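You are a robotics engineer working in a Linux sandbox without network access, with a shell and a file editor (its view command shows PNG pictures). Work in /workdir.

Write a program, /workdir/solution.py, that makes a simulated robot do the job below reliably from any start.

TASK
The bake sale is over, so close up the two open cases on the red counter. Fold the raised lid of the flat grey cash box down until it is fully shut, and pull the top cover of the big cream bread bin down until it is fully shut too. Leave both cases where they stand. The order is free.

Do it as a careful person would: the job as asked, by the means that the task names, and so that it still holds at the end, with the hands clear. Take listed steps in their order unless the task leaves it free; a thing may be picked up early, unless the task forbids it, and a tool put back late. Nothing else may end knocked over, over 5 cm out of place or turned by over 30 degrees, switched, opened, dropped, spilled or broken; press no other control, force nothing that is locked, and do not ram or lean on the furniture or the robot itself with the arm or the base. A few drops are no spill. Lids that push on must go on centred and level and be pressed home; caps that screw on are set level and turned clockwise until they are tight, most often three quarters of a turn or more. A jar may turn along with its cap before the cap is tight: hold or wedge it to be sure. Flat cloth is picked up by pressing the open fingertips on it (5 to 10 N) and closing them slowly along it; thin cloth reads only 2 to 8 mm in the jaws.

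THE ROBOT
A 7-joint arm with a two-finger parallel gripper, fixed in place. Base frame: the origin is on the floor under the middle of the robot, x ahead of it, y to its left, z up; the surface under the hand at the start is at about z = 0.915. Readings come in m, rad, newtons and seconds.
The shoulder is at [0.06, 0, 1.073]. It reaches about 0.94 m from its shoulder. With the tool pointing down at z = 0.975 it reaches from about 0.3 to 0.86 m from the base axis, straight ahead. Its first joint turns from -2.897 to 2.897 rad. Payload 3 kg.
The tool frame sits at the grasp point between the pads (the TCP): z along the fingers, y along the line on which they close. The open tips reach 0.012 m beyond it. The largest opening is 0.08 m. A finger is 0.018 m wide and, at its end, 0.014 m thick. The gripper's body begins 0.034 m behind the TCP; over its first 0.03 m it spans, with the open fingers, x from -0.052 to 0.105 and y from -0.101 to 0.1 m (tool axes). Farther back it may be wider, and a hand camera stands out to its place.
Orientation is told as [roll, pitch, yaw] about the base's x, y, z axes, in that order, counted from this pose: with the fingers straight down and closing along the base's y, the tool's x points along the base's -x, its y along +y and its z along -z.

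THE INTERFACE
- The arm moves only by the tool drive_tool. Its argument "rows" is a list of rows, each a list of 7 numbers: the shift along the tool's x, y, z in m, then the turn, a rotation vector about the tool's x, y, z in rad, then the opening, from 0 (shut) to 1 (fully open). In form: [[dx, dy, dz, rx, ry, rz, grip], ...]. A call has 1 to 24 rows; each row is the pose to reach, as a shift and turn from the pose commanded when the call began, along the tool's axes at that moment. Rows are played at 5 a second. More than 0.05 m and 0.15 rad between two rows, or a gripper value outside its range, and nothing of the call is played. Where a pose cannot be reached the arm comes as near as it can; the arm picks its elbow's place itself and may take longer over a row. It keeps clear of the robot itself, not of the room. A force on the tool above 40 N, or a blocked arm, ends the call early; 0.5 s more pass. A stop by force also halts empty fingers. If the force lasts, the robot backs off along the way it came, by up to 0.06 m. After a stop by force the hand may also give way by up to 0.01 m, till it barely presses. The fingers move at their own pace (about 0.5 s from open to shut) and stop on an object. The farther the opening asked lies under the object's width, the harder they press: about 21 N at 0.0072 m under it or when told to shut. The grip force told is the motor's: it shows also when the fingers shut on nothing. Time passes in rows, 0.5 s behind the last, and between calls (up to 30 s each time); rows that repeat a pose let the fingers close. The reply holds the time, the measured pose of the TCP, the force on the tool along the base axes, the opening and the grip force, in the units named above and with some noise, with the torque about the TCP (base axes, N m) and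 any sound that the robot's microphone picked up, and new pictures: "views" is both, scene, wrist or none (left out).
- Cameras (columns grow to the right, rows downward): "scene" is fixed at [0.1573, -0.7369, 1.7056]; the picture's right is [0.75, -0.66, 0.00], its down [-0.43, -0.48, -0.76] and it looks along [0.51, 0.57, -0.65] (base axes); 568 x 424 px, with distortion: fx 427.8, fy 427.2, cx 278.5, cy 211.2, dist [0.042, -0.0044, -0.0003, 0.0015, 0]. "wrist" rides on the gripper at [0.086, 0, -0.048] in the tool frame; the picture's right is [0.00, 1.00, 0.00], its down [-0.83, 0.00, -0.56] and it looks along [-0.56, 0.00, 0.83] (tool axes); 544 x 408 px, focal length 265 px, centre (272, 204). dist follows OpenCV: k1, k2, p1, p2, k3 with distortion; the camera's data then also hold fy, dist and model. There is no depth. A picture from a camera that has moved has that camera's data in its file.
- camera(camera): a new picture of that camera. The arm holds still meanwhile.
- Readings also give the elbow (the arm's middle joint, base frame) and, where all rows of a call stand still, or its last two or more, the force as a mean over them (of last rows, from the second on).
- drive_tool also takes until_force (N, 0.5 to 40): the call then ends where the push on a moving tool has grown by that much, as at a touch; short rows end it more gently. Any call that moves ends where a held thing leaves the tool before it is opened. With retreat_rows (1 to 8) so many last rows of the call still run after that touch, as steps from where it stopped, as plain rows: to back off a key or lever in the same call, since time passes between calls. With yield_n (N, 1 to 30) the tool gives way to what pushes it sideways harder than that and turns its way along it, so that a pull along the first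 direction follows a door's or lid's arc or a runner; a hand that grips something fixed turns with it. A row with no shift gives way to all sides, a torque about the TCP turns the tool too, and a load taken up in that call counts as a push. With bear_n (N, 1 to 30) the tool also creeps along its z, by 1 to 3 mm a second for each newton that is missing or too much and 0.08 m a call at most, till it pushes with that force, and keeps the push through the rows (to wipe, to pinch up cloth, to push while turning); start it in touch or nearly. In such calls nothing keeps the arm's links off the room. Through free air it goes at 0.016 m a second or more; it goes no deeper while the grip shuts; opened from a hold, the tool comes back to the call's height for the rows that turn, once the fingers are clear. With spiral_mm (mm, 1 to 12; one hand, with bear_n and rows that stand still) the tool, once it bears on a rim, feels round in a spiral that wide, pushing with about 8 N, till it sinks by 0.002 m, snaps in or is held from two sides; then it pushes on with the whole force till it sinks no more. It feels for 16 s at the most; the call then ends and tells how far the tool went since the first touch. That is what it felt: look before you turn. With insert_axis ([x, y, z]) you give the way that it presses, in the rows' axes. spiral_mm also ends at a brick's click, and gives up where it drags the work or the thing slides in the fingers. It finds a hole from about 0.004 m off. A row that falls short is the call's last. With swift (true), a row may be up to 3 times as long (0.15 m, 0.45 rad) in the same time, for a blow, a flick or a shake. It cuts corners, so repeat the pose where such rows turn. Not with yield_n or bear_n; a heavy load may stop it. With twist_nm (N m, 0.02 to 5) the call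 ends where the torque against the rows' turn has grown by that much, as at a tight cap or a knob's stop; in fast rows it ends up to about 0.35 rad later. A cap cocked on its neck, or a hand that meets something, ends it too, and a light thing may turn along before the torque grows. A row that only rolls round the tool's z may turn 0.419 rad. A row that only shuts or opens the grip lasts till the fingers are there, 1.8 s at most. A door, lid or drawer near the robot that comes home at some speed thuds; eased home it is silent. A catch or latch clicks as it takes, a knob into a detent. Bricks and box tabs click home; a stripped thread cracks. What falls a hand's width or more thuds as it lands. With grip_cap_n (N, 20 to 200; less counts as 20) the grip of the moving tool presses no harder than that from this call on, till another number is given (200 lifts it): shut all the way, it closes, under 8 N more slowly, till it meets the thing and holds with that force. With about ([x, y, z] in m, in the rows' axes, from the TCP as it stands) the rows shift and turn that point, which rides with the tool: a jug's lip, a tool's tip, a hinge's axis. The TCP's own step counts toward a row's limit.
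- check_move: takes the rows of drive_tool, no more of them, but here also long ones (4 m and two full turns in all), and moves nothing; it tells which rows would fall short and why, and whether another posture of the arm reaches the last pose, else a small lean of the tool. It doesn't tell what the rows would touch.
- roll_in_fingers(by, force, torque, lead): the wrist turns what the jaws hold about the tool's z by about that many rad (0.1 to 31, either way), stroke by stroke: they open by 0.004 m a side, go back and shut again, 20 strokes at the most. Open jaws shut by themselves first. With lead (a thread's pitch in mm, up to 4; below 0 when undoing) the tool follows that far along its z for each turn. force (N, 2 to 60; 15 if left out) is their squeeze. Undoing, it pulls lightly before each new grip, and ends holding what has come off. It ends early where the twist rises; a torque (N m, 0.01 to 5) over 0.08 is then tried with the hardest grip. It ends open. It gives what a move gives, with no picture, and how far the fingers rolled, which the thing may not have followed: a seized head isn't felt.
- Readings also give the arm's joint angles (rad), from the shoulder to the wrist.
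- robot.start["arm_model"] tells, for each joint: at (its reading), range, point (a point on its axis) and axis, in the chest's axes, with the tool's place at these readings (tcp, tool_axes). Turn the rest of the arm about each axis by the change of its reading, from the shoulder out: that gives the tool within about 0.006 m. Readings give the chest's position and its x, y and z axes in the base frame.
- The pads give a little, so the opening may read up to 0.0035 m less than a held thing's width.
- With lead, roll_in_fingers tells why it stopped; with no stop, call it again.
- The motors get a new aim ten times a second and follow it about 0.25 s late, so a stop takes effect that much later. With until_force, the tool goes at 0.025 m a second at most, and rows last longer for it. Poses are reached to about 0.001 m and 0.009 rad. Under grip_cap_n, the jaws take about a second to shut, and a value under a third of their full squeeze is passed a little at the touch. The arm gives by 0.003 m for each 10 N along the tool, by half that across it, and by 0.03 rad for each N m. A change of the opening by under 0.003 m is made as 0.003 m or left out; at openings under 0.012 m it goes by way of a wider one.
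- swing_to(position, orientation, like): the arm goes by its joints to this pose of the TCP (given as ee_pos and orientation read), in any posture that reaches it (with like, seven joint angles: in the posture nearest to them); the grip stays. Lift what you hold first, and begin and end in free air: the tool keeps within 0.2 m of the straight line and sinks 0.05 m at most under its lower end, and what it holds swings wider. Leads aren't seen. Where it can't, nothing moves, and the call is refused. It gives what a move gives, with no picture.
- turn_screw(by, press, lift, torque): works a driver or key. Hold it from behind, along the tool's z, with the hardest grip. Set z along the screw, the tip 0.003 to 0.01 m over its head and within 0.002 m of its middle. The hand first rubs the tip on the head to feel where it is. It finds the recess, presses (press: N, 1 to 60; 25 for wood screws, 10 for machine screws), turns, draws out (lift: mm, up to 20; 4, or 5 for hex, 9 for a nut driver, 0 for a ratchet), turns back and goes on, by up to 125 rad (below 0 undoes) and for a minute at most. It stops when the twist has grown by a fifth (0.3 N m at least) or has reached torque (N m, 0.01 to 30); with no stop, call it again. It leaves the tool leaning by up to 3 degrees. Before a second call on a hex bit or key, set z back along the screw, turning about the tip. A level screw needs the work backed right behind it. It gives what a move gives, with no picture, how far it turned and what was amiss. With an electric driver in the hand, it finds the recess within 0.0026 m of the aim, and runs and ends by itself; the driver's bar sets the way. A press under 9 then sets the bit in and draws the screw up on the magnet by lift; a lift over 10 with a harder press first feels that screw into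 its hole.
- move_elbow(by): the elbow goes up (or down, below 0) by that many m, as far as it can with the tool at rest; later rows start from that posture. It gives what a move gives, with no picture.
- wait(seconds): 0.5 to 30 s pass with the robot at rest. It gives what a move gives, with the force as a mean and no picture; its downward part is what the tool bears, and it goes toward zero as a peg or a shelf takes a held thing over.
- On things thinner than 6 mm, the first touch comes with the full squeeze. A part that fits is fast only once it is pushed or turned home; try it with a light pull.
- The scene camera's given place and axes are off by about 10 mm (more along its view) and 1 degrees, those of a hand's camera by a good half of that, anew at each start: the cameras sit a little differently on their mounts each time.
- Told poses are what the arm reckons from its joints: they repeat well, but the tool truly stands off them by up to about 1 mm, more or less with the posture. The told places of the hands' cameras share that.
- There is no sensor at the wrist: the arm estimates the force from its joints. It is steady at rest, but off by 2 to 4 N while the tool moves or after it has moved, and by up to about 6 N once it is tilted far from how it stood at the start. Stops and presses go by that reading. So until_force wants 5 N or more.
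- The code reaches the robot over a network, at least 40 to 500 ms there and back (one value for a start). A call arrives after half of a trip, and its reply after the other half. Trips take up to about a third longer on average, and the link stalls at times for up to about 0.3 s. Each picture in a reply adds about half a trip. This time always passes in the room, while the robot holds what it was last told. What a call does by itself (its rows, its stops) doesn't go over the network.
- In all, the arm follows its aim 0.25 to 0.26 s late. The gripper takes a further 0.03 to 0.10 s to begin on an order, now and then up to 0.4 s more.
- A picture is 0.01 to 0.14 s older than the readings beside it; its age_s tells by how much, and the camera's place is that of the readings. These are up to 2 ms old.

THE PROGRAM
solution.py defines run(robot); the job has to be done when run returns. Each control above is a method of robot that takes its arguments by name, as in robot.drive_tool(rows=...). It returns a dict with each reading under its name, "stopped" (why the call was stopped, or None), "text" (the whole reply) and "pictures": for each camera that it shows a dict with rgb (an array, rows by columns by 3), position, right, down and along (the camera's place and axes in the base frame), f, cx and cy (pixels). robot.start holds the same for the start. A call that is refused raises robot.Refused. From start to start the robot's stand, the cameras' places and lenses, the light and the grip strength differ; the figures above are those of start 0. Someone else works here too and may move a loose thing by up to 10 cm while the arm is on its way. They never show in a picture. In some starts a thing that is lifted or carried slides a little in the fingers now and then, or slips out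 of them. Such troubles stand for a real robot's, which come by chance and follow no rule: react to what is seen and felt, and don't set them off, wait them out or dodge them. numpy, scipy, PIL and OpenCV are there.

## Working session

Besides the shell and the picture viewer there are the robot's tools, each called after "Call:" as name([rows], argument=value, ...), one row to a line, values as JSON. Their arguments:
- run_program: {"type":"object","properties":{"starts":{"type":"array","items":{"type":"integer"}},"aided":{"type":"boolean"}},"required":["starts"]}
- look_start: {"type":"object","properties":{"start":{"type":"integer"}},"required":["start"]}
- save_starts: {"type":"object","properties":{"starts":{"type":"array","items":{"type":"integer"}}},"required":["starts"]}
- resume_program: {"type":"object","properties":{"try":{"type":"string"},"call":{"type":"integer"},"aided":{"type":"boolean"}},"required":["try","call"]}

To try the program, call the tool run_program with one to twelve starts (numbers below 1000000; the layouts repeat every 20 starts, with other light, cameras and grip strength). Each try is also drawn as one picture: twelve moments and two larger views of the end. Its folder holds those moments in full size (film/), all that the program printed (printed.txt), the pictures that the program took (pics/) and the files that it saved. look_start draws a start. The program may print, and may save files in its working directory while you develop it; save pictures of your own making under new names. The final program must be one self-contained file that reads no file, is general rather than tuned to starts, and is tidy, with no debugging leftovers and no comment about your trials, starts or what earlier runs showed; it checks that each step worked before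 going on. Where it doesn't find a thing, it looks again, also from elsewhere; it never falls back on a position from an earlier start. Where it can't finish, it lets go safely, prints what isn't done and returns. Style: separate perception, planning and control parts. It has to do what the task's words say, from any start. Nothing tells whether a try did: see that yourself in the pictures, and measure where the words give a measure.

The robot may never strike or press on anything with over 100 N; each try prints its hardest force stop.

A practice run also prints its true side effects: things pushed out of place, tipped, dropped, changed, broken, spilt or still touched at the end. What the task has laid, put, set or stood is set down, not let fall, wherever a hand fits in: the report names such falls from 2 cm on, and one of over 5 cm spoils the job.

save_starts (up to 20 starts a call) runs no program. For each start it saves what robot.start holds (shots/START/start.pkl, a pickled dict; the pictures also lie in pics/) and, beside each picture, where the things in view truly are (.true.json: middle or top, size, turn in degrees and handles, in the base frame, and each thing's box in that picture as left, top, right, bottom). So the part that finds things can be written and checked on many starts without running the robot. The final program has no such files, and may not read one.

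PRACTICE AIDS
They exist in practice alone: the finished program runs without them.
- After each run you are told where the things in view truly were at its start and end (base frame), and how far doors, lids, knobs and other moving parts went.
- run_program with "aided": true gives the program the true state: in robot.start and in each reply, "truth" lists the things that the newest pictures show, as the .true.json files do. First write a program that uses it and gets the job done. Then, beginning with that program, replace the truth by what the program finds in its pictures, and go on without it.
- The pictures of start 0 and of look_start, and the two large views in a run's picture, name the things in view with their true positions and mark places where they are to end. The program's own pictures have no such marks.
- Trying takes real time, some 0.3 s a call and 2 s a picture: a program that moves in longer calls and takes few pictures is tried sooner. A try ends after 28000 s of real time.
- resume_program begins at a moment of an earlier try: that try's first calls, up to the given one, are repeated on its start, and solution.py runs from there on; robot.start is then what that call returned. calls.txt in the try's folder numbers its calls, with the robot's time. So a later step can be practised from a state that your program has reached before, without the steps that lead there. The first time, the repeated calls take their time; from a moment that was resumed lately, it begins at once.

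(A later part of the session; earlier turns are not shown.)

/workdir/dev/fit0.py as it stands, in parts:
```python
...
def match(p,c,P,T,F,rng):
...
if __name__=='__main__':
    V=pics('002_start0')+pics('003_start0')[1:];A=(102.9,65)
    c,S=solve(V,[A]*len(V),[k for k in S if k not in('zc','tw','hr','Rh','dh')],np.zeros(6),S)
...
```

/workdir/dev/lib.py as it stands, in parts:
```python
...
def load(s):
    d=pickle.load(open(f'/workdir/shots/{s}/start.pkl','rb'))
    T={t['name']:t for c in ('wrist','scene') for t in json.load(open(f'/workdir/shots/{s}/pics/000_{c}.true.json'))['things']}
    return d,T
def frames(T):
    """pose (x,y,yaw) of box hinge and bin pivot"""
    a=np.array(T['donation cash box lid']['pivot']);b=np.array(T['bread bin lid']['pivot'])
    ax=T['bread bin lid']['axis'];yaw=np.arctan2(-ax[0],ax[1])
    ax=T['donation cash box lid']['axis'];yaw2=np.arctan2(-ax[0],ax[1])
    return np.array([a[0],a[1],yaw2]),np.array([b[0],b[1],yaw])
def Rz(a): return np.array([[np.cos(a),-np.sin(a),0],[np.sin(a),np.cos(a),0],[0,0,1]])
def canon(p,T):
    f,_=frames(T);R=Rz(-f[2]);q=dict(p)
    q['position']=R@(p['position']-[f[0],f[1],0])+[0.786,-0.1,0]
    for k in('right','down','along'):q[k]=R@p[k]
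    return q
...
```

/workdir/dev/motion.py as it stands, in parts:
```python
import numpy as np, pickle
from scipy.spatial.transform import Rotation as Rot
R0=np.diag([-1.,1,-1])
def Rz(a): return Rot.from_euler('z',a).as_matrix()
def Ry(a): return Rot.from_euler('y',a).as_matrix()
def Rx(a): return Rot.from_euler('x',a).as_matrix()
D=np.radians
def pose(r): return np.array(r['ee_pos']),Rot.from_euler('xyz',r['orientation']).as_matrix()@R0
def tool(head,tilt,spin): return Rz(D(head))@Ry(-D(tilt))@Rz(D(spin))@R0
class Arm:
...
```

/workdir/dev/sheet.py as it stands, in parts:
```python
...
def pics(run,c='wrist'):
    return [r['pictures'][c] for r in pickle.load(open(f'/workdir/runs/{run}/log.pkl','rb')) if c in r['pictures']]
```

View /workdir/pics/a.jpg

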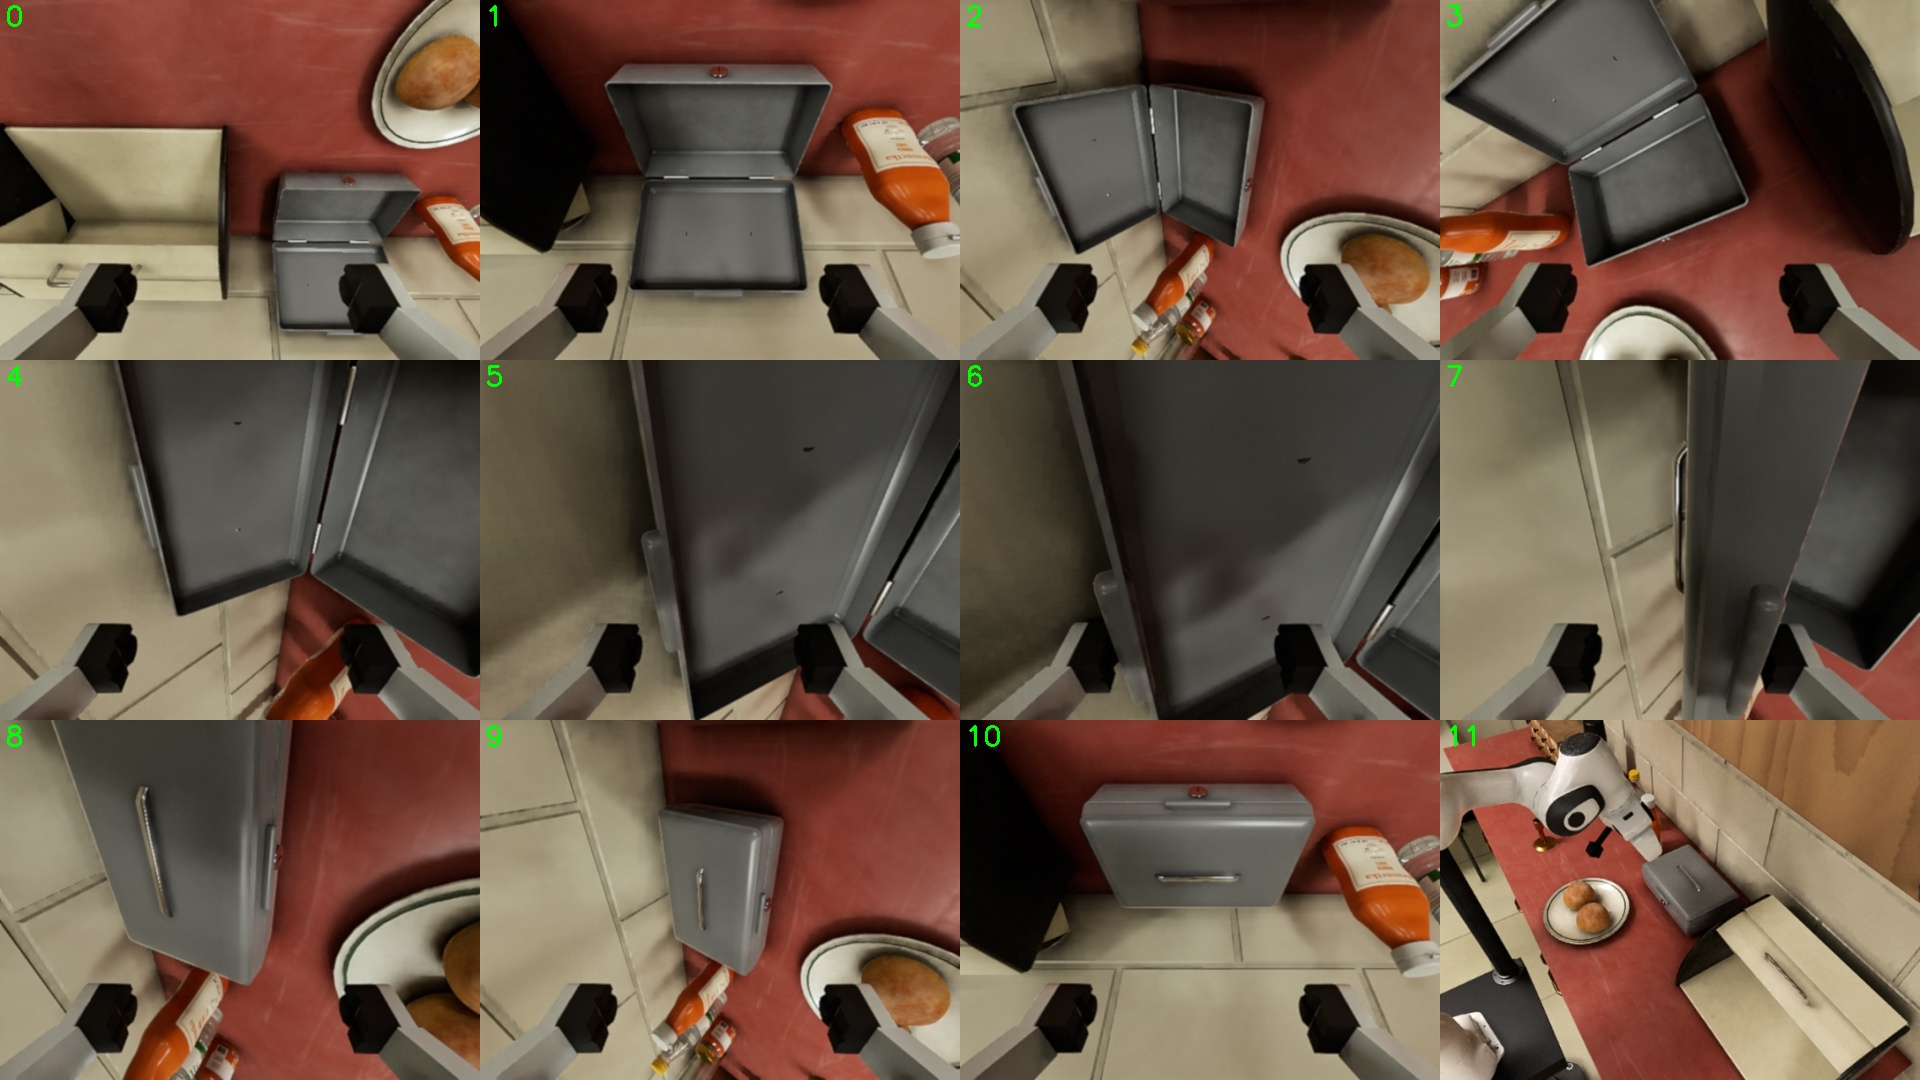

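```bash
cd /workdir/dev; cat > part1.py <<'E'
"""Shut the cash box and the bread bin on the red counter.

Perception fits shape models of both cases to the pictures, planning turns the
fitted hinges into hand paths, and control plays those paths under force guards
and checks the outcome by touch and by sight.

Each case has its own frame: the origin lies in the middle of its hinge line,
x points to its back, y along the hinge and z up. Lid angles are 0 when shut.
Lengths are in m, angles in rad, forces in N.
"""
from functools import lru_cache

import cv2
import numpy as np
from scipy.optimize import least_squares
from scipy.spatial.transform import Rotation

DEG = np.pi / 180
X, Y, Z = np.eye(3)
COUNTER_Z = 0.915


class Box:
    """Dimensions of the cash box. On the lid, (u, n) is along it and out of it."""
    hinge_height = 0.054
    half_width = 0.1245
    back, front = 0.002, 0.1695
    rim, bottom = -0.001, -0.050
    lid_wall = 0.021
    lid_top, lid_inset = 0.028, 0.007
    tab_tip, tab_under, tab_over, tab_half = 0.178, 0.003, 0.0095, 0.027
    widest, raised = 105 * DEG, 103 * DEG


class Bin:
    """Dimensions of the bread bin, whose cover rolls about an axis at floor level."""
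    hinge_height = 0.010
    inner, outer = 0.180, 0.189
    cheek, cover = 0.174, 0.170
    back, sill, floor = 0.086, 0.170, -0.002
    roof, roof_front = 0.173, -0.002
    bar_reach, bar_lead, bar_half, bar_radius = 0.205, 12 * DEG, 0.048, 0.0045
    widest, raised = 78 * DEG, 65 * DEG


def turn(axis, angle):
    return Rotation.from_rotvec(axis * angle).as_matrix()


def spoke(angle):
    """Direction from a hinge: 0 is toward the case's front, a right angle is up."""
    return np.array([-np.cos(angle), 0.0, np.sin(angle)])


def on_lid(angle, u, n):
    return u * spoke(angle) + n * spoke(angle + 90 * DEG)


def unit(vectors):
    return vectors / (np.linalg.norm(vectors, axis=-1, keepdims=True) + 1e-12)


# ------------------------------------------------------------------ perception

RED, BLACK, CREAM, GREY, NOT_GREY, NOT_BLACK = range(6)


class Shape:
    """Opaque faces, edge samples and groups of coloured spots of one case."""

    def __init__(self):
        self.faces, self.edges, self.spots = [], [], []

    def add_face(self, corners):
        corners = np.array(corners)
        normal = unit(np.cross(corners[1] - corners[0], corners[-1] - corners[0]))
        inward = np.cross(normal, np.roll(corners, -1, axis=0) - corners)
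        self.faces.append((normal, corners[0] @ normal, inward, (inward * corners).sum(1)))

    def add_edge(self, a, b, count, between=(Z, -Z), moves=False):
        """An edge `between` two face normals counts only where it is an outline."""
        for share in (np.arange(count) + 0.5) / count:
            self.edges.append((a + share * (b - a), unit(b - a), *between, moves))

    def add_spots(self, colour, points):
        self.spots.append((colour, np.array(points)))

    def finish(self):
        self.points, self.tangents, self.side_a, self.side_b, self.moves = map(np.array, zip(*self.edges))
        return self

    def unhidden(self, points, eye):
        rays = unit(eye - points)
        free = np.ones(len(points), bool)
        for normal, level, inward, bounds in self.faces:
            way = (level - points @ normal) / (rays @ normal + 1e-12)
            inside = ((points + way[:, None] * rays) @ inward.T > bounds).all(1)
            free &= ~(inside & (way > 0.002))
        return free

    def edges_seen(self, eye):
        rays = eye - self.points
        outline = (rays * self.side_a).sum(1) * (rays * self.side_b).sum(1) < 0
        return outline & self.unhidden(self.points, eye)

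    def spots_seen(self, eye):
        free = self.unhidden(np.vstack([points for _, points in self.spots]), eye)
        free = np.split(free, np.cumsum([len(points) for _, points in self.spots])[:-1])
        return [(colour, points[seen]) for (colour, points), seen in zip(self.spots, free) if seen.sum() > 3]


def add_tray(shape, along, deep, profile, moves):
    """One half of the cash box; `profile` lists (inset, depth) from the rim to the panel."""
    outward = [-Y, along, Y, -along]
    rings = []
    for inset, depth in profile:
        near, far, half = Box.back + inset, Box.front - inset, Box.half_width - inset
        rings.append([u * along + y * Y + depth * deep
                      for u, y in ((near, -half), (far, -half), (far, half), (near, half))])
    shape.add_face(rings[-1])
    for i, out in enumerate(outward):
        j = (i + 1) % 4
        normals = [rise * out + inset * deep for inset, rise in np.diff(profile, axis=0)] + [deep]
        for k, ring in enumerate(rings):
            corner = 0.012 * unit(ring[j] - ring[i])
            between = (normals[k - 1], normals[k]) if k else (Z, -Z)
            if k or i < 3:
                shape.add_edge(ring[i] + corner, ring[j] - corner, 20, between, moves)
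            if k:
                shape.add_face([ring[i], ring[j], rings[k - 1][j], rings[k - 1][i]])
    across = np.linspace(-0.113, 0.113, 6)
    lengthwise = np.linspace(0.014, 0.158, 5)
    wall, panel = (profile[0][1] + profile[1][1]) / 2 * deep, profile[-1][1] * deep
    shape.add_spots(GREY, [u * along + y * Y + panel for u in lengthwise for y in across]
                    + [u * along + y * Y + wall for u in (Box.back, Box.front) for y in across]
                    + [u * along + s * Box.half_width * Y + wall for u in lengthwise for s in (-1, 1)])


def counter_spots(front, half_width, drop):
    """Spots on the counter just before and beside a footprint."""
    spots = []
    for gap in (0.012, 0.03):
        spots += [(-front - gap, y, -drop) for y in np.linspace(-half_width, half_width, 9)]
        spots += [(-x, s * (half_width + gap), -drop) for x in np.linspace(0.02, front, 5) for s in (-1, 1)]
    return spots


@lru_cache(maxsize=256)
def box_shape(angle):
    shape = Shape()
    along, out = spoke(angle), spoke(angle + 90 * DEG)
    add_tray(shape, -X, -Z, [(0, -Box.rim), (0, -Box.bottom)], False)
    add_tray(shape, along, out, [(0, -Box.rim), (0, Box.lid_wall), (Box.lid_inset, Box.lid_top)], True)
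    for n, side in ((Box.tab_under, -out), (Box.tab_over, out)):
        tip = on_lid(angle, Box.tab_tip, n)
        shape.add_edge(tip - Box.tab_half * Y, tip + Box.tab_half * Y, 8, (along, side), True)
    shape.add_spots(RED, counter_spots(Box.front, Box.half_width, Box.hinge_height))
    beside = Box.half_width + 0.018
    shape.add_spots(NOT_GREY,
                    [on_lid(angle, u, 0.012) + s * beside * Y for u in np.linspace(0.03, 0.17, 6) for s in (-1, 1)]
                    + [on_lid(angle, 0.195, 0.012) + y * Y for y in np.linspace(-0.12, 0.12, 9)])
    return shape.finish()


def add_cheek(shape, side, angle):
    """One black end wall of the bread bin, and the cream parts' borders on it."""
    arc = np.linspace(0, 90 * DEG, 13)
    foot = -Bin.hinge_height * Z
    profile = ([foot - Bin.cheek * X] + [Bin.cheek * spoke(a) for a in arc]
               + [Bin.back * X + Bin.cheek * Z, Bin.back * X + foot])
    for y, facing in ((Bin.inner, -side), (Bin.outer, side)):
        ring = [p + y * side for p in profile]
        shape.add_face(ring)
        for a, b in zip(ring, ring[1:] + ring[:1]):
            count = int(np.clip(np.linalg.norm(b - a) / 0.011, 1, 8))
            shape.add_edge(a, b, count, (np.cross(b - a, Y), facing))
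    wall = Bin.inner * side
    floor, roof = wall + Bin.floor * Z, wall + Bin.roof * Z
    shape.add_edge(floor - Bin.sill * X, floor - 0.02 * X, 12)
    shape.add_edge(roof + Bin.roof_front * X, roof + Bin.back * X, 5)
    rolled = arc[arc > angle]
    for a, b in zip(rolled, rolled[1:]):
        shape.add_edge(wall + Bin.cover * spoke(a), wall + Bin.cover * spoke(b), 2)
    spots = [r * spoke(a * DEG) for r in (0.07, 0.115, 0.16) for a in (6, 21, 36, 51)]
    outside = spots + [x * X + z * Z for x in (-0.04, 0.015, 0.07) for z in (0.02, 0.09, 0.155)]
    return [p + wall for p in spots] + [p + Bin.outer * side for p in outside]


@lru_cache(maxsize=256)
def bin_shape(angle):
    shape = Shape()
    shape.add_spots(BLACK, add_cheek(shape, Y, angle) + add_cheek(shape, -Y, angle))
    span = Bin.inner * Y
    sill, eave = Bin.floor * Z - Bin.sill * X, Bin.roof * Z + Bin.roof_front * X
    body = [sill, Bin.floor * Z + Bin.back * X, Bin.roof * Z + Bin.back * X, eave]
    cover = [Bin.cover * spoke(a) for a in np.linspace(angle, 90 * DEG, 7)]
    for sheet in (body, cover):
        for a, b in zip(sheet, sheet[1:]):
            shape.add_face([a - span, a + span, b + span, b - span])
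    for middle, moves in ((sill, False), (body[2], False), (cover[0], True)):
        shape.add_edge(middle - 0.97 * span, middle + 0.97 * span, 24, moves=moves)
    bar = Bin.bar_reach * spoke(angle + Bin.bar_lead)
    for a in np.arange(8) * 45 * DEG:
        line = bar + Bin.bar_radius * spoke(a)
        shape.add_edge(line - Bin.bar_half * Y, line + Bin.bar_half * Y, 10,
                       (spoke(a - 22.5 * DEG), spoke(a + 22.5 * DEG)), True)
    cream = [sill + x * X for x in (0.012, 0.05, 0.09)] + [1.01 * p for p in cover[1::2]] + [eave + 0.05 * X]
    shape.add_spots(CREAM, [p + s * span for p in cream for s in np.linspace(-0.92, 0.92, 7)])
    shape.add_spots(RED, counter_spots(Bin.cheek, Bin.outer, Bin.hinge_height))
    shape.add_spots(NOT_BLACK, [(Bin.cheek + 0.015) * spoke(a) + s * (Bin.outer + 0.012) * Y
                                for a in np.linspace(0, 90 * DEG, 7) for s in (-1, 1)])
    return shape.finish()


def ramp(values, low, high):
    return np.clip((values - low) / (high - low), 0, 1)


def colour_maps(rgb):
    """How well each pixel fits each colour class, judged against the counter's brightness."""
    r, g, b = cv2.split(np.log(cv2.GaussianBlur(rgb.astype(np.float32), (0, 0), 1.2) + 6))
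    red = ramp(r - g, 0.25, 0.45) * ramp((g - b) - 0.3 * (r - g), 0.25, 0.1)
    counter = red > 0.9
    light = g - np.median(r[counter] if counter.mean() > 0.02 else r)
    plain = ramp(r - g, 0.42, 0.25)
    black = ramp(light, -1.2, -1.7) * ramp(r - g, 0.7, 0.45)
    cream = plain * ramp(light, -0.7, -0.1)
    grey = plain * ramp(light, -2.0, -1.6) * ramp(light, 0.2, -0.2)
    return [red, black, cream, grey, 1 - grey, 1 - black]


class View:
    """One picture and its camera. `mount` corrects the camera: shift and turn in its own axes."""

    def __init__(self, reply, camera):
        picture = reply["pictures"][camera]
        rgb = np.asarray(picture["rgb"])
        self.position = np.array(picture["position"], float)
        self.axes = np.array([picture[k] for k in ("right", "down", "along")], float).T
        self.focal = np.array([picture["f"], picture.get("fy", picture["f"])])
        self.centre = np.array([picture["cx"], picture["cy"]]) - 0.5
        self.k1, self.k2 = picture.get("dist", (0, 0))[:2]
        self.usable = np.zeros(rgb.shape[:2], np.uint8)
        self.usable[4:-4, 4:-4] = 1
        if camera == "wrist":
            self.mask_fingers(reply)
        self.colours = colour_maps(rgb)
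        self.tones = cv2.GaussianBlur(np.sqrt(rgb.astype(np.float32) + 10), (0, 0), 0.7)

    def mask_fingers(self, reply):
        tcp, axes = measured_pose(reply)
        for side in (-1, 1):
            corners = [(x, side * (reply["width"] / 2 + y), z) for x in (-0.016, 0.016)
                       for y, z in ((-0.007, 0.016), (0.021, 0.016), (-0.003, -0.04), (0.04, -0.04))]
            pixels = self.project(tcp + np.array(corners) @ axes.T, np.zeros(6))
            cv2.fillConvexPoly(self.usable, cv2.convexHull(pixels.astype(np.int32)), 0)

    def eye(self, mount):
        return self.position + self.axes @ mount[:3]

    def project(self, points, mount):
        local = (points - self.eye(mount)) @ (self.axes @ Rotation.from_rotvec(mount[3:]).as_matrix())
        flat = local[..., :2] / np.maximum(local[..., 2:], 1e-4)
        if self.k1 or self.k2:
            square = np.minimum((flat ** 2).sum(-1, keepdims=True), 2)
            flat = flat * (1 + self.k1 * square + self.k2 * square ** 2)
        return flat * self.focal + self.centre

    def cells(self, pixels):
        """Row and column indices; what lies outside falls on the unusable border."""
        rows, columns = self.usable.shape
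        return (np.clip(pixels[..., 1] + 0.5, 0, rows - 1).astype(int),
                np.clip(pixels[..., 0] + 0.5, 0, columns - 1).astype(int))

    def nearest_edges(self, pixels, normals, reach):
        """Offsets along the normals to the best edge within `reach` px, and which have one."""
        steps = np.arange(-reach - 1, reach + 1.1, 0.5)
        line = pixels[:, None] + steps[:, None] * normals[:, None]
        profile = 0
        for aside in range(-3, 4):
            at = (line + aside * normals[:, None, ::-1] * (1, -1)).astype(np.float32)
            profile = profile + cv2.remap(self.tones, at, None, cv2.INTER_LINEAR, borderMode=cv2.BORDER_REPLICATE) / 7
        slope = np.linalg.norm(profile[:, 2:] - profile[:, :-2], axis=2)
        before, here, after, steps = slope[:, :-2], slope[:, 1:-1], slope[:, 2:], steps[2:-2]
        peaks = (here > after) & (here >= before) & (here > 0.22)
        merit = peaks * np.minimum(here, 1.5) * np.exp(-(steps / reach) ** 2)
        best = np.arange(len(pixels)), merit.argmax(1)
        fine = 0.25 * (after - before)[best] / np.maximum((2 * here - before - after)[best], 1e-6)
        return steps[best[1]] + np.clip(fine, -0.25, 0.25), peaks[best]


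def measured_pose(reply):
    axes = Rotation.from_euler("xyz", reply["orientation"]).as_matrix() @ np.diag([-1.0, 1.0, -1.0])
    return np.array(reply["ee_pos"], float), axes
E
cat > colstat.py <<'E'
from part1 import *
import lib
np.set_printoptions(precision=2,suppress=True,linewidth=200)
for s in range(20):
  d,T=lib.load(s);F=lib.frames(T)
  for c in('scene','wrist'):
    v=View(d,c);rgb=d['pictures'][c]['rgb']
    r,g,b=cv2.split(np.log(cv2.GaussianBlur(rgb.astype(np.float32),(0,0),1.2)+6));m=v.colours[0]>.9
    br=(r-g<.25)&(g>np.median(r[m])-.1)&(v.usable>0)
    out=f'{s:2d} {c[0]} ref {np.median(r[m]):.1f} {np.median((g-b)[m]):5.2f} {np.median((g-b)[br]):5.2f}';acc={}
    for f,sh,h in((F[0],box_shape(103*DEG),.969),(F[1],bin_shape(65*DEG),.925)):
        R=lib.Rz(f[2]);o=np.array([f[0],f[1],h])
        for col,p in sh.spots_seen((v.position-o)@R):
            ce=v.cells(v.project(p@R.T+o,np.zeros(6)));u=v.usable[ce]>0
            if col<4:acc.setdefault(col,[]).append(np.c_[(r-g)[ce],(g-b)[ce],g[ce]-np.median(r[m])][u])
    for col in sorted(acc):
        a=np.vstack(acc[col])
        if len(a)>5:out+=' |%s %5.2f %5.2f %4.1f..%4.1f'%('RKCG'[col],*np.median(a,0)[:2],*np.percentile(a[:,2],[10,90]))
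    if c=='scene' or s%2:print(out)
E
python3 colstat.py
```

```text
 0 s ref 5.0  0.16  0.16 |R  0.75  0.17 -1.5..-0.7 |K  0.13  0.24 -1.9..-0.2 |C  0.06  0.17 -0.1.. 0.3 |G  0.03  0.01 -1.2..-0.4
 1 s ref 4.9  0.07  0.09 |R  0.78  0.08 -1.8..-0.7 |K  0.18  0.12 -1.5..-0.1 |C  0.05  0.10 -0.1.. 0.4 |G  0.02 -0.08 -1.8..-0.3
 1 w ref 4.9  0.04  0.03 |R  0.76  0.05 -2.1..-0.4 |K  0.17  0.06 -2.9..-2.0 |C  0.04  0.06  0.1.. 0.4 |G  0.01 -0.08 -1.7..-0.3
 2 s ref 4.8  0.13  0.14 |R  0.65  0.13 -1.3..-0.1 |K  0.05  0.17 -1.9..-0.6 |C -0.06  0.15 -0.4.. 0.4 |G -0.10 -0.02 -0.9..-0.2
 3 s ref 5.0  0.14  0.15 |R  0.76  0.14 -1.5..-0.6 |K  0.22  0.21 -2.0.. 0.2 |C  0.08  0.17 -1.6.. 0.3 |G  0.04  0.00 -1.2..-0.3
 3 w ref 5.1  0.13  0.13 |R  0.79  0.14 -1.5..-0.7 |K  0.14  0.17 -2.3..-0.4 |C  0.05  0.14  0.0.. 0.3 |G  0.02 -0.02 -1.5..-0.3
 4 s ref 5.2  0.13  0.14 |R  0.53  0.14 -1.8.. 0.2 |K  0.28  0.24 -2.4..-2.0 |C  0.05  0.14 -0.1.. 0.3 |G  0.05  0.05 -1.5.. 0.2
 5 s ref 5.3  0.13  0.12 |R  0.12  0.08 -1.4.. 0.2 |K  0.30  0.23 -2.5..-1.2 |C  0.04  0.12 -0.3.. 0.2 |G  0.03  0.05 -1.5.. 0.2
 5 w ref 5.1  0.16  0.13 |R  0.75  0.17 -1.3..-0.7 |K  0.13  0.18 -2.4..-0.5 |C  0.06  0.15 -0.0.. 0.3 |G  0.15  0.03 -1.5..-0.5
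 6 s ref 5.0  0.09  0.10 |R  0.72  0.10 -1.7.. 0.1 |K  0.09  0.12 -2.0.. 0.3 |C  0.06  0.13 -1.1.. 0.3 |G  0.01 -0.05 -1.1.. 0.1
 7 s ref 5.0  0.10  0.11 |R  0.78  0.12 -1.8..-0.6 |K  0.16  0.08 -3.1..-2.4 |C  0.06  0.12 -0.6.. 0.3 |G  0.04 -0.02 -1.6..-0.3
 7 w ref 5.2  0.08  0.11 |R  0.76  0.10 -2.0..-0.7 |K  0.37  0.10 -2.7..-1.4 |C  0.07  0.13 -0.0.. 0.3
 8 s ref 5.1  0.18  0.18 |R  0.78  0.18 -1.1..-0.3 |K  0.24  0.27 -1.9..-1.2 |C  0.12  0.21 -0.2.. 0.2 |G  0.10  0.04 -1.0..-0.3
 9 s ref 4.9  0.10  0.12 |R  0.83  0.10 -1.6..-0.7 |K  0.15  0.11 -2.0..-0.5 |C  0.06  0.12  0.1.. 0.4 |G  0.04 -0.04 -1.4..-0.6
 9 w ref 4.9  0.07  0.07 |R  0.93  0.11 -2.3..-1.2 |K  0.19  0.04 -2.8..-2.6 |G  0.04 -0.05 -1.7..-0.6
10 s ref 5.1  0.11  0.13 |R  0.75  0.13 -1.5..-0.7 |K  0.29  0.10 -2.9..-2.3 |C  0.09  0.14 -0.4.. 0.3 |G  0.06 -0.01 -1.2..-0.3
11 s ref 4.4  0.19  0.17 |R  0.78  0.19 -2.0.. 0.2 |K  0.17  0.15 -2.3..-2.1 |C  0.08  0.19 -0.0.. 0.4 |G  0.11  0.05 -1.5.. 0.3
11 w ref 5.1  0.17  0.13 |R  0.89  0.20 -2.0..-0.8 |K  0.30  0.09 -3.0..-2.6 |C  0.07  0.16  0.2.. 0.2 |G  0.12  0.05 -2.1..-0.6
12 s ref 5.0  0.19  0.19 |R  0.77  0.21 -2.0..-0.7 |K  0.20  0.27 -2.2..-0.5 |C  0.06  0.17  0.1.. 0.4 |G  0.06  0.06 -1.5.. 0.2
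13 s ref 4.7  0.15  0.15 |R  0.77  0.15 -2.1..-0.6 |K  0.09  0.21 -2.0.. 0.2 |C  0.05  0.17 -0.0.. 0.5 |G  0.01 -0.00 -1.1..-0.2
13 w ref 4.9  0.10  0.08 |R  0.80  0.12 -2.5..-0.6 |K  0.12  0.07 -2.9..-2.2 |C  0.03  0.11  0.2.. 0.4 |G  0.00 -0.03 -1.2..-0.2
14 s ref 5.0  0.19  0.18 |R  0.80  0.21 -1.4..-0.6 |K  0.18  0.22 -1.8..-0.8 |C  0.08  0.21 -0.2.. 0.3 |G  0.06  0.06 -1.3..-0.2
15 s ref 5.0  0.15  0.16 |R  0.78  0.16 -1.9..-0.7 |K  0.21  0.23 -1.9..-0.3 |C  0.09  0.17 -0.1.. 0.2 |G  0.06  0.00 -1.2..-0.3
15 w ref 5.0  0.15  0.16 |R  0.77  0.16 -1.8..-0.7 |K  0.46  0.10 -2.8..-1.7 |C  0.08  0.18  0.0.. 0.3 |G  0.04  0.02 -1.5..-0.6
16 s ref 4.9  0.01  0.04 |R  0.64  0.02 -2.6..-0.4 |K  0.11  0.05 -2.5.. 0.4 |C  0.01  0.05 -0.4.. 0.4 |G -0.04 -0.12 -1.0..-0.3
17 s ref 5.1  0.03  0.04 |R  0.65  0.03 -1.4..-0.5 |K  0.07  0.11 -1.7..-0.0 |C -0.00  0.05 -0.8.. 0.3 |G -0.02 -0.09 -1.3..-0.2
17 w ref 5.1  0.04  0.05 |R  0.70  0.05 -1.8..-0.6 |K  0.10  0.04 -2.3..-0.6 |C  0.02  0.06  0.1.. 0.3 |G -0.01 -0.10 -1.2..-0.4
18 s ref 5.0  0.09  0.10 |R  0.71  0.10 -1.1..-0.6 |K  0.10  0.16 -1.6..-0.2 |C  0.02  0.10  0.1.. 0.3 |G -0.02 -0.04 -1.4..-0.3
19 s ref 5.0  0.24  0.24 |R  0.84  0.26 -1.3..-0.7 |K  0.25  0.32 -2.1..-1.6 |C  0.13  0.26 -0.2.. 0.3 |G  0.09  0.10 -1.4..-0.4
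19 w ref 5.0  0.19  0.19 |R  0.80  0.21 -1.5..-0.6 |K  0.36  0.10 -2.8..-2.6 |C  0.07  0.21  0.0.. 0.4 |G  0.03  0.04 -1.0..-0.3
```

```bash
cd /workdir/dev; python3 - <<'E'
s=open('part1.py').read()
s=s.replace('''    light = g - np.median(r[counter] if counter.mean() > 0.02 else r)
''','''    if counter.mean() < 0.01:
        counter = g > np.median(g)
    light = g - np.percentile(r[counter], 60)
    blue = (b - g) - np.median((b - g)[counter])
''').replace("grey = plain * ramp(light, -2.0, -1.6) * ramp(light, 0.2, -0.2)","grey = plain * ramp(light, -2.4, -1.9) * ramp(light, 0.5, 0.1) * ramp(blue, 0.02, 0.08)").replace("cream = plain * ramp(light, -0.7, -0.1)","cream = plain * ramp(light, -0.9, -0.3) * ramp(blue, 0.12, 0.05)").replace("judged against the counter's brightness","judged against the counter's own colour")
s=s.replace('''        return [(colour, points[seen]) for (colour, points), seen in zip(self.spots, free) if seen.sum() > 3]''','''        return [(colour, points[seen]) for (colour, points), seen in zip(self.spots, free)]''')
s=s.replace("from functools import lru_cache","from dataclasses import dataclass, replace\nfrom functools import lru_cache")
s=s.replace('''out of it."""\n''','''out of it."""\n    name = "cash box"\n''').replace('''at floor level."""\n''','''at floor level."""\n    name = "bread bin"\n''')
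open('part1.py','w').write(s)
E
cat > part2.py <<'E'


@dataclass(frozen=True)
class Case:
    """Where a case stands and how far its lid is open."""
    kind: type
    hinge: np.ndarray
    yaw: float
    angle: float

    @property
    def axes(self):
        return turn(Z, self.yaw)

    @property
    def shape(self):
        return (box_shape if self.kind is Box else bin_shape)(self.angle)

    def to_base(self, points):
        return self.hinge + np.asarray(points) @ self.axes.T

    def from_base(self, points):
        return (points - self.hinge) @ self.axes


def colour_scores(case, shifts, views, mount):
    """Agreement, 0 to 1, between the pictures and the case moved by each of the shifts."""
    shape, axes = case.shape, case.axes
    count = np.full((len(shape.spots), len(shifts)), 6.0)
    total = 0.3 * count
    for view in views:
        for group, (colour, spots) in enumerate(shape.spots_seen(case.from_base(view.eye(mount)))):
            cells = view.cells(view.project(spots @ axes.T + (case.hinge + shifts)[:, None], mount))
            usable = view.usable[cells]
            total[group] += (view.colours[colour][cells] * usable).sum(1)
            count[group] += usable.sum(1)
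    return np.exp(np.log(total / count).mean(0))


def best_nearby(case, views, mount, reach, step, swing, swing_step):
    """The best colour agreement on a grid of shifts and turns, as (score, case)."""
    line = np.arange(-reach, reach + 1e-6, step)
    shifts = np.array([(x, y, 0) for x in line for y in line])
    found = []
    for yaw in case.yaw + np.arange(-swing, swing + 1e-6, swing_step):
        scores = colour_scores(replace(case, yaw=yaw), shifts, views, mount)
        found.append((scores.max(), replace(case, yaw=yaw, hinge=case.hinge + shifts[scores.argmax()])))
    return max(found, key=lambda pair: pair[0])


def search_counter(kind, views):
    """Rough places of an open case anywhere within reach, the likeliest first."""
    mount, found = np.zeros(6), []
    for x in np.arange(-1.1, 1.11, 0.2):
        for y in np.arange(-1.1, 1.11, 0.2):
            hinge = np.array([x, y, COUNTER_Z + kind.hinge_height])
            if 0.35 < np.hypot(x, y) < 1.15:
                tile = Case(kind, hinge, np.arctan2(y, x), kind.raised)
                corners = hinge + np.array([(a, b, 0) for a in (-0.15, 0, 0.15) for b in (-0.15, 0, 0.15)])
                showing = [v for v in views if v.usable[v.cells(v.project(corners, mount))].any()]
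                if showing:
                    found.append(best_nearby(tile, showing, mount, 0.0875, 0.025, 72 * DEG, 12 * DEG))
    found.sort(key=lambda pair: -pair[0])
    found = [best_nearby(case, views, mount, 0.04, 0.008, 15 * DEG, 3 * DEG) for _, case in found[:6]]
    places = []
    for score, case in sorted(found, key=lambda pair: -pair[0]):
        if score > 0.5 and all(np.linalg.norm(case.hinge - other.hinge) > 0.15 for other in places):
            places.append(case)
    return places


class EdgeMatch:
    """A case's visible edge samples, paired with the edges found near them in a picture."""

    def __init__(self, case, view, mount, reach):
        shape = case.shape
        pixels = view.project(case.to_base(shape.points), mount)
        ahead = view.project(case.to_base(shape.points + 0.001 * shape.tangents), mount)
        seen = shape.edges_seen(case.from_base(view.eye(mount))) & (view.usable[view.cells(pixels)] > 0)
        normals = unit(ahead - pixels)[:, ::-1] * (1, -1)
        offsets, found = np.zeros(len(seen)), np.zeros(len(seen), bool)
        if seen.any():
            offsets[seen], found[seen] = view.nearest_edges(pixels[seen], normals[seen], reach)
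        self.view, self.angle = view, case.angle
        self.points, self.moves, self.normals = shape.points[found], shape.moves[found], normals[found]
        self.targets = (pixels + offsets[:, None] * normals)[found]
        self.support = (found & (abs(offsets) < 1.5)).sum() / (seen.sum() + 10)

    def misses(self, case, mount):
        """Distances in px from the found edges, were the case as given."""
        points = np.where(self.moves[:, None], self.points @ turn(Y, case.angle - self.angle).T, self.points)
        return ((self.view.project(case.to_base(points), mount) - self.targets) * self.normals).sum(1)


def fit_edges(case, views, mount, calibrate=False, reaches=(12, 8, 5, 3, 2.5)):
    """Draw a case onto the pictures' edges; `calibrate` also frees its height and the camera mount."""
    mount_spread = np.array([0.007, 0.007, 0.01, 0.012, 0.012, 0.012])

    def varied(step):
        step = np.pad(step, (0, 11 - len(step)))
        return Case(case.kind, case.hinge + step[2:5], case.yaw + step[1], case.angle + step[0]), mount + step[5:]

    def residuals(step):
        trial, trial_mount = varied(step)
        height = trial.hinge[2] - COUNTER_Z - case.kind.hinge_height
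        return np.concatenate([match.misses(trial, trial_mount) for match in matches]
                              + [step / 0.1, trial_mount / mount_spread, [height / 0.004]])

    for reach in reaches:
        matches = [EdgeMatch(case, view, mount, reach) for view in views]
        solved = least_squares(residuals, np.zeros(11 if calibrate else 4), loss="cauchy",
                               f_scale=reach / 3, x_scale=0.01, max_nfev=12)
        case, mount = varied(solved.x)
    return case, mount


def agreement(case, view, mount):
    """How well one picture bears a case out, 0 to 1, by its colours and its edges."""
    colours = colour_scores(case, np.zeros((1, 3)), [view], mount)[0]
    return colours * EdgeMatch(case, view, mount, 3).support
E
cat > mk.sh <<'E'
cd /workdir/dev; cat part1.py part2.py > perc.py
E
sh mk.sh; cat > t_search.py <<'E'
from perc import *
import lib,time,sys
for s in eval(sys.argv[1]):
    d,T=lib.load(s);F=lib.frames(T);V=[View(d,c) for c in('scene','wrist')];out=f'{s}';t=time.process_time()
    for k,f in zip((Box,Bin),F):
        out+=' |'
        for c in search_counter(k,V)[:2]:
            out+=' [%.2f %3.0fmm %3.0f]'%(colour_scores(c,np.zeros((1,3)),V,np.zeros(6))[0],1000*np.linalg.norm(c.hinge[:2]-f[:2]),(c.yaw-f[2])/DEG)
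    print(out,'%.1fs'%(time.process_time()-t))
E
export OMP_NUM_THREADS=1 OPENBLAS_NUM_THREADS=1; python3 t_search.py "range(20)"
```

```text
0 | [0.88  11mm  -0] [0.64 450mm -13] | [0.75   8mm   0] [0.59 431mm -28] 1.8s
1 | [0.83  21mm  -2] [0.67 614mm  75] | [0.77  14mm   3] [0.56 225mm -67] 1.7s
2 | [0.82  10mm   0] [0.52 351mm -20] | [0.78  13mm   0] [0.57 1208mm  42] 1.7s
3 | [0.80  26mm  -2] | [0.71  20mm  -3] [0.59 377mm  -1] 1.9s
4 | [0.71  13mm  -3] [0.54 655mm -102] | [0.80   6mm  -3] [0.59 367mm  -6] 2.0s
5 | [0.66  14mm  -3] [0.50 869mm -66] | [0.70   4mm  -1] [0.60 1514mm  87] 2.1s
6 | [0.76  27mm  -3] [0.59 575mm  12] | [0.75  25mm  -6] [0.54 206mm -66] 1.9s
7 | [0.88  16mm   3] [0.54 160mm  92] | [0.84  14mm   0] [0.56 369mm -12] 1.6s
8 | [0.84  10mm   0] [0.60 489mm  -2] | [0.79  16mm  -1] [0.56 674mm -62] 1.9s
9 | [0.85   5mm  -0] [0.62 961mm  -2] | [0.73   6mm   0] [0.55 543mm -154] 1.8s
10 | [0.86  26mm   2] [0.60 192mm  41] | [0.83  14mm   0] [0.57 386mm -10] 1.6s
11 | [0.72   3mm   3] [0.51 783mm -29] | [0.83  13mm   0] [0.62 620mm -91] 2.0s
12 | [0.81   4mm  -5] [0.42 637mm -96] | [0.81  17mm   3] [0.56 160mm -87] 1.9s
13 | [0.83  14mm  -3] [0.68 655mm  96] | [0.79   8mm   0] [0.56 204mm -81] 1.8s
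14 | [0.84   4mm  -3] [0.63 327mm  -3] | [0.74  14mm  -1] [0.60 428mm  -6] 1.7s
15 | [0.77  22mm   3] [0.63 577mm 108] | [0.74  10mm   3] [0.62 774mm -63] 1.8s
16 | [0.81  26mm   0] [0.61 197mm  16] | [0.76  49mm  -1] [0.56 218mm  60] 1.8s
17 | [0.73  18mm -18] | [0.70   7mm   0] [0.59 378mm  -2] 2.0s
18 | [0.85  43mm  -0] | [0.70   6mm   0] [0.60 414mm -36] 1.8s
19 | [0.84  15mm   0] [0.66 1020mm   6] | [0.86  11mm   2] [0.59 758mm -62] 1.9s
```

```bash
cd /workdir/dev; cat > data.py <<'E'
import pickle,glob,numpy as np
def replies(run): return [r for r in pickle.load(open(f'/workdir/runs/{run}/log.pkl','rb')) if 'wrist' in r['pictures']]
def truth(P,r,default=None):
    out=[]
    for t in r.get('truth',default or []):
        k={'donation cash box lid':P.Box,'bread bin lid':P.Bin}.get(t['name'])
        if k: out.append(P.Case(k,np.array([*t['pivot'][:2],.915+k.hinge_height]),np.arctan2(-t['axis'][0],t['axis'][1]),t['now']*P.DEG))
    return out
E
cat > fitshape.py <<'E'
import perc as P
from perc import *
from data import *
np.set_printoptions(precision=4,suppress=True,linewidth=200)
d0=replies('002_start0')[0]['truth']
r4=replies('004_start0');r5=replies('005_start0')
G=[replies('002_start0')+replies('003_start0')[1:]+[r4[i] for i in(1,4,6,8,14,15,16)]+r5[1:4]+r5[-4:]]
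for s in(20,21,22,24):
    r=replies(f'006_start{s}');G.append(r[:6]+[r[-4],r[-2],r[-1]])
O=[(g,View(r,'wrist'),c) for g,R in enumerate(G) for r in R for c in truth(P,r,d0)]
names=[(Box,k) for k in 'half_width back front rim bottom lid_wall lid_top lid_inset tab_tip tab_under'.split()]+[(Bin,k) for k in 'inner outer cheek cover back sill floor roof bar_reach bar_lead bar_radius'.split()]
M=np.zeros((len(G),6));x=np.array([getattr(*n) for n in names])
def setx(x):
    for (c,k),v in zip(names,x):setattr(c,k,v)
    box_shape.cache_clear();bin_shape.cache_clear()
for it,reach in enumerate((14,10,6,4,3,3,2.5,2.5,2.5,2.5)):
    ms=[EdgeMatch(c,v,M[g],reach) for g,v,c in O]
    idx=[np.array([np.abs(c.shape.points-p).sum(1).argmin() for p in m.points],int) for m,(g,v,c) in zip(ms,O)]
    Js=[[] for _ in O]
    for j in range(len(x)):
        y=x.copy();y[j]+=1e-6;setx(y)
        for J,m,i,(g,v,c) in zip(Js,ms,idx,O):J.append((c.shape.points[i]-m.points)/1e-6)
    setx(x);Js=[np.array(J) for J in Js];P0=[m.points.copy() for m in ms]
    def res(z):
        MM=z[len(x):].reshape(-1,6);o=[]
        for J,m,p,(g,v,c) in zip(Js,ms,P0,O):
            m.points=p+np.tensordot(z[:len(x)]*(it>2),J,1);o.append(m.misses(c,MM[g]))
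        return np.concatenate(o+[z[:len(x)]/.003])
    r=least_squares(res,np.r_[x*0,M.ravel()],loss='cauchy',f_scale=reach/3,x_scale=.01,max_nfev=8)
    x=x+r.x[:len(x)];M=r.x[len(x):].reshape(-1,6);setx(x)
print(np.median(abs(r.fun)));print(M);print([(k,round(float(v),4)) for (c,k),v in zip(names,x)])
for k in (Box,Bin):print(np.round([m.support for m,o in zip(ms,O) if o[2].kind is k],2))
pickle.dump(M,open('M.pkl','wb'))
E
export OMP_NUM_THREADS=1 OPENBLAS_NUM_THREADS=1; time python3 fitshape.py
```

```text
Traceback (most recent call last):
  File "/workdir/dev/fitshape.py", line 10, in <module>
    O=[(g,View(r,'wrist'),c) for g,R in enumerate(G) for r in R for c in truth(P,r,d0)]
          ~~~~^^^^^^^^^^^
  File "/workdir/dev/perc.py", line 252, in __init__
    self.mask_fingers(reply)
    ~~~~~~~~~~~~~~~~~^^^^^^^
  File "/workdir/dev/perc.py", line 257, in mask_fingers
    tcp, axes = measured_pose(reply)
                ~~~~~~~~~~~~~^^^^^^^
  File "/workdir/dev/perc.py", line 299, in measured_pose
    axes = Rotation.from_euler("xyz", reply["orientation"]).as_matrix() @ np.diag([-1.0, 1.0, -1.0])
                                      ~~~~~^^^^^^^^^^^^^^^
KeyError: 'orientation'

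real	0m0.483s
user	0m0.291s
sys	0m0.154s
```

```bash
cd /workdir/dev; python3 - <<'E'
from data import *
r=replies('006_start20')[2];print([k for k in r],r['text'])
s=open('data.py').read()
s=s.replace("def replies(run): return [r for","""from scipy.spatial.transform import Rotation as Rot
def fill(r):
    if 'ee_pos' not in r:
        p=r['pictures']['wrist'];A=np.array([p['right'],p['down'],p['along']]).T
        R=A@np.array([[0,1,0],[-.8276,0,-.5614],[-.5614,0,.8276]])
        r.update(ee_pos=p['position']-R@[.085,0,-.048],orientation=Rot.from_matrix(R@np.diag([-1,1,-1])).as_euler('xyz'),width=.08)
    return r
def replies(run): return [fill(r) for""")
open('data.py','w').write(s)
E
export OMP_NUM_THREADS=1 OPENBLAS_NUM_THREADS=1; time python3 fitshape.py
```

```text
['stopped', 'text', 'taken', 'truth', 'pictures'] taken
0.5280877728514671
[[-0.0033 -0.0018  0.0072 -0.0001  0.0056 -0.007 ]
 [ 0.0025  0.0015  0.0017  0.001   0.0109 -0.0015]
 [-0.0009  0.0022  0.0053  0.0099  0.0009 -0.0022]
 [-0.0024  0.     -0.0057 -0.0007 -0.0052  0.0027]
 [-0.0032 -0.0039 -0.0011  0.0046  0.0062 -0.0006]]
[('half_width', 0.1234), ('back', 0.0079), ('front', 0.1691), ('rim', 0.0007), ('bottom', -0.0417), ('lid_wall', 0.021), ('lid_top', 0.0311), ('lid_inset', 0.0092), ('tab_tip', 0.1768), ('tab_under', 0.0089), ('inner', 0.1799), ('outer', 0.1886), ('cheek', 0.1747), ('cover', 0.1709), ('back', 0.0853), ('sill', 0.1705), ('floor', 0.0004), ('roof', 0.175), ('bar_reach', 0.2049), ('bar_lead', 0.2079), ('bar_radius', 0.0034)]
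[0.76 0.84 0.45 0.21 0.47 0.12 0.1  0.   0.67 0.65 0.8  0.8  0.8  0.83 0.72 0.67 0.66 0.69 0.56 0.9  0.52 0.3  0.34 0.14 0.15 0.56 0.69 0.85 0.89 0.79 0.47 0.36 0.85 0.88 0.77 0.93 0.93 0.85 0.74
 0.88 0.7  0.87 0.75 0.73 0.78 0.82 0.81 0.77 0.87 0.6  0.76 0.7  0.89 0.74 0.93 0.83 0.84 0.57 0.6  0.81 0.93 0.86 0.79 0.84 0.88 0.7  0.81 0.65 0.85 0.84]
[0.88 0.86 0.9  0.86 0.88 0.68 0.65 0.84 0.78 0.8  0.45 0.26 0.33 0.5  0.   0.   0.   0.71 0.74 0.74 0.64 0.63 0.49 0.59 0.67 0.92 0.   0.85 0.68 0.   0.61 0.6  0.74 0.87 0.91 0.87 0.64 0.44 0.76
 0.   0.   0.41 0.6  0.88 0.87 0.63 0.23 0.53 0.   0.   0.08 0.67 0.9  0.81 0.65 0.26 0.63 0.   0.   0.42 0.67 0.89 0.88 0.63 0.58 0.63 0.   0.   0.62 0.7 ]
real	0m34.063s
user	0m32.837s
sys	0m1.208s
```

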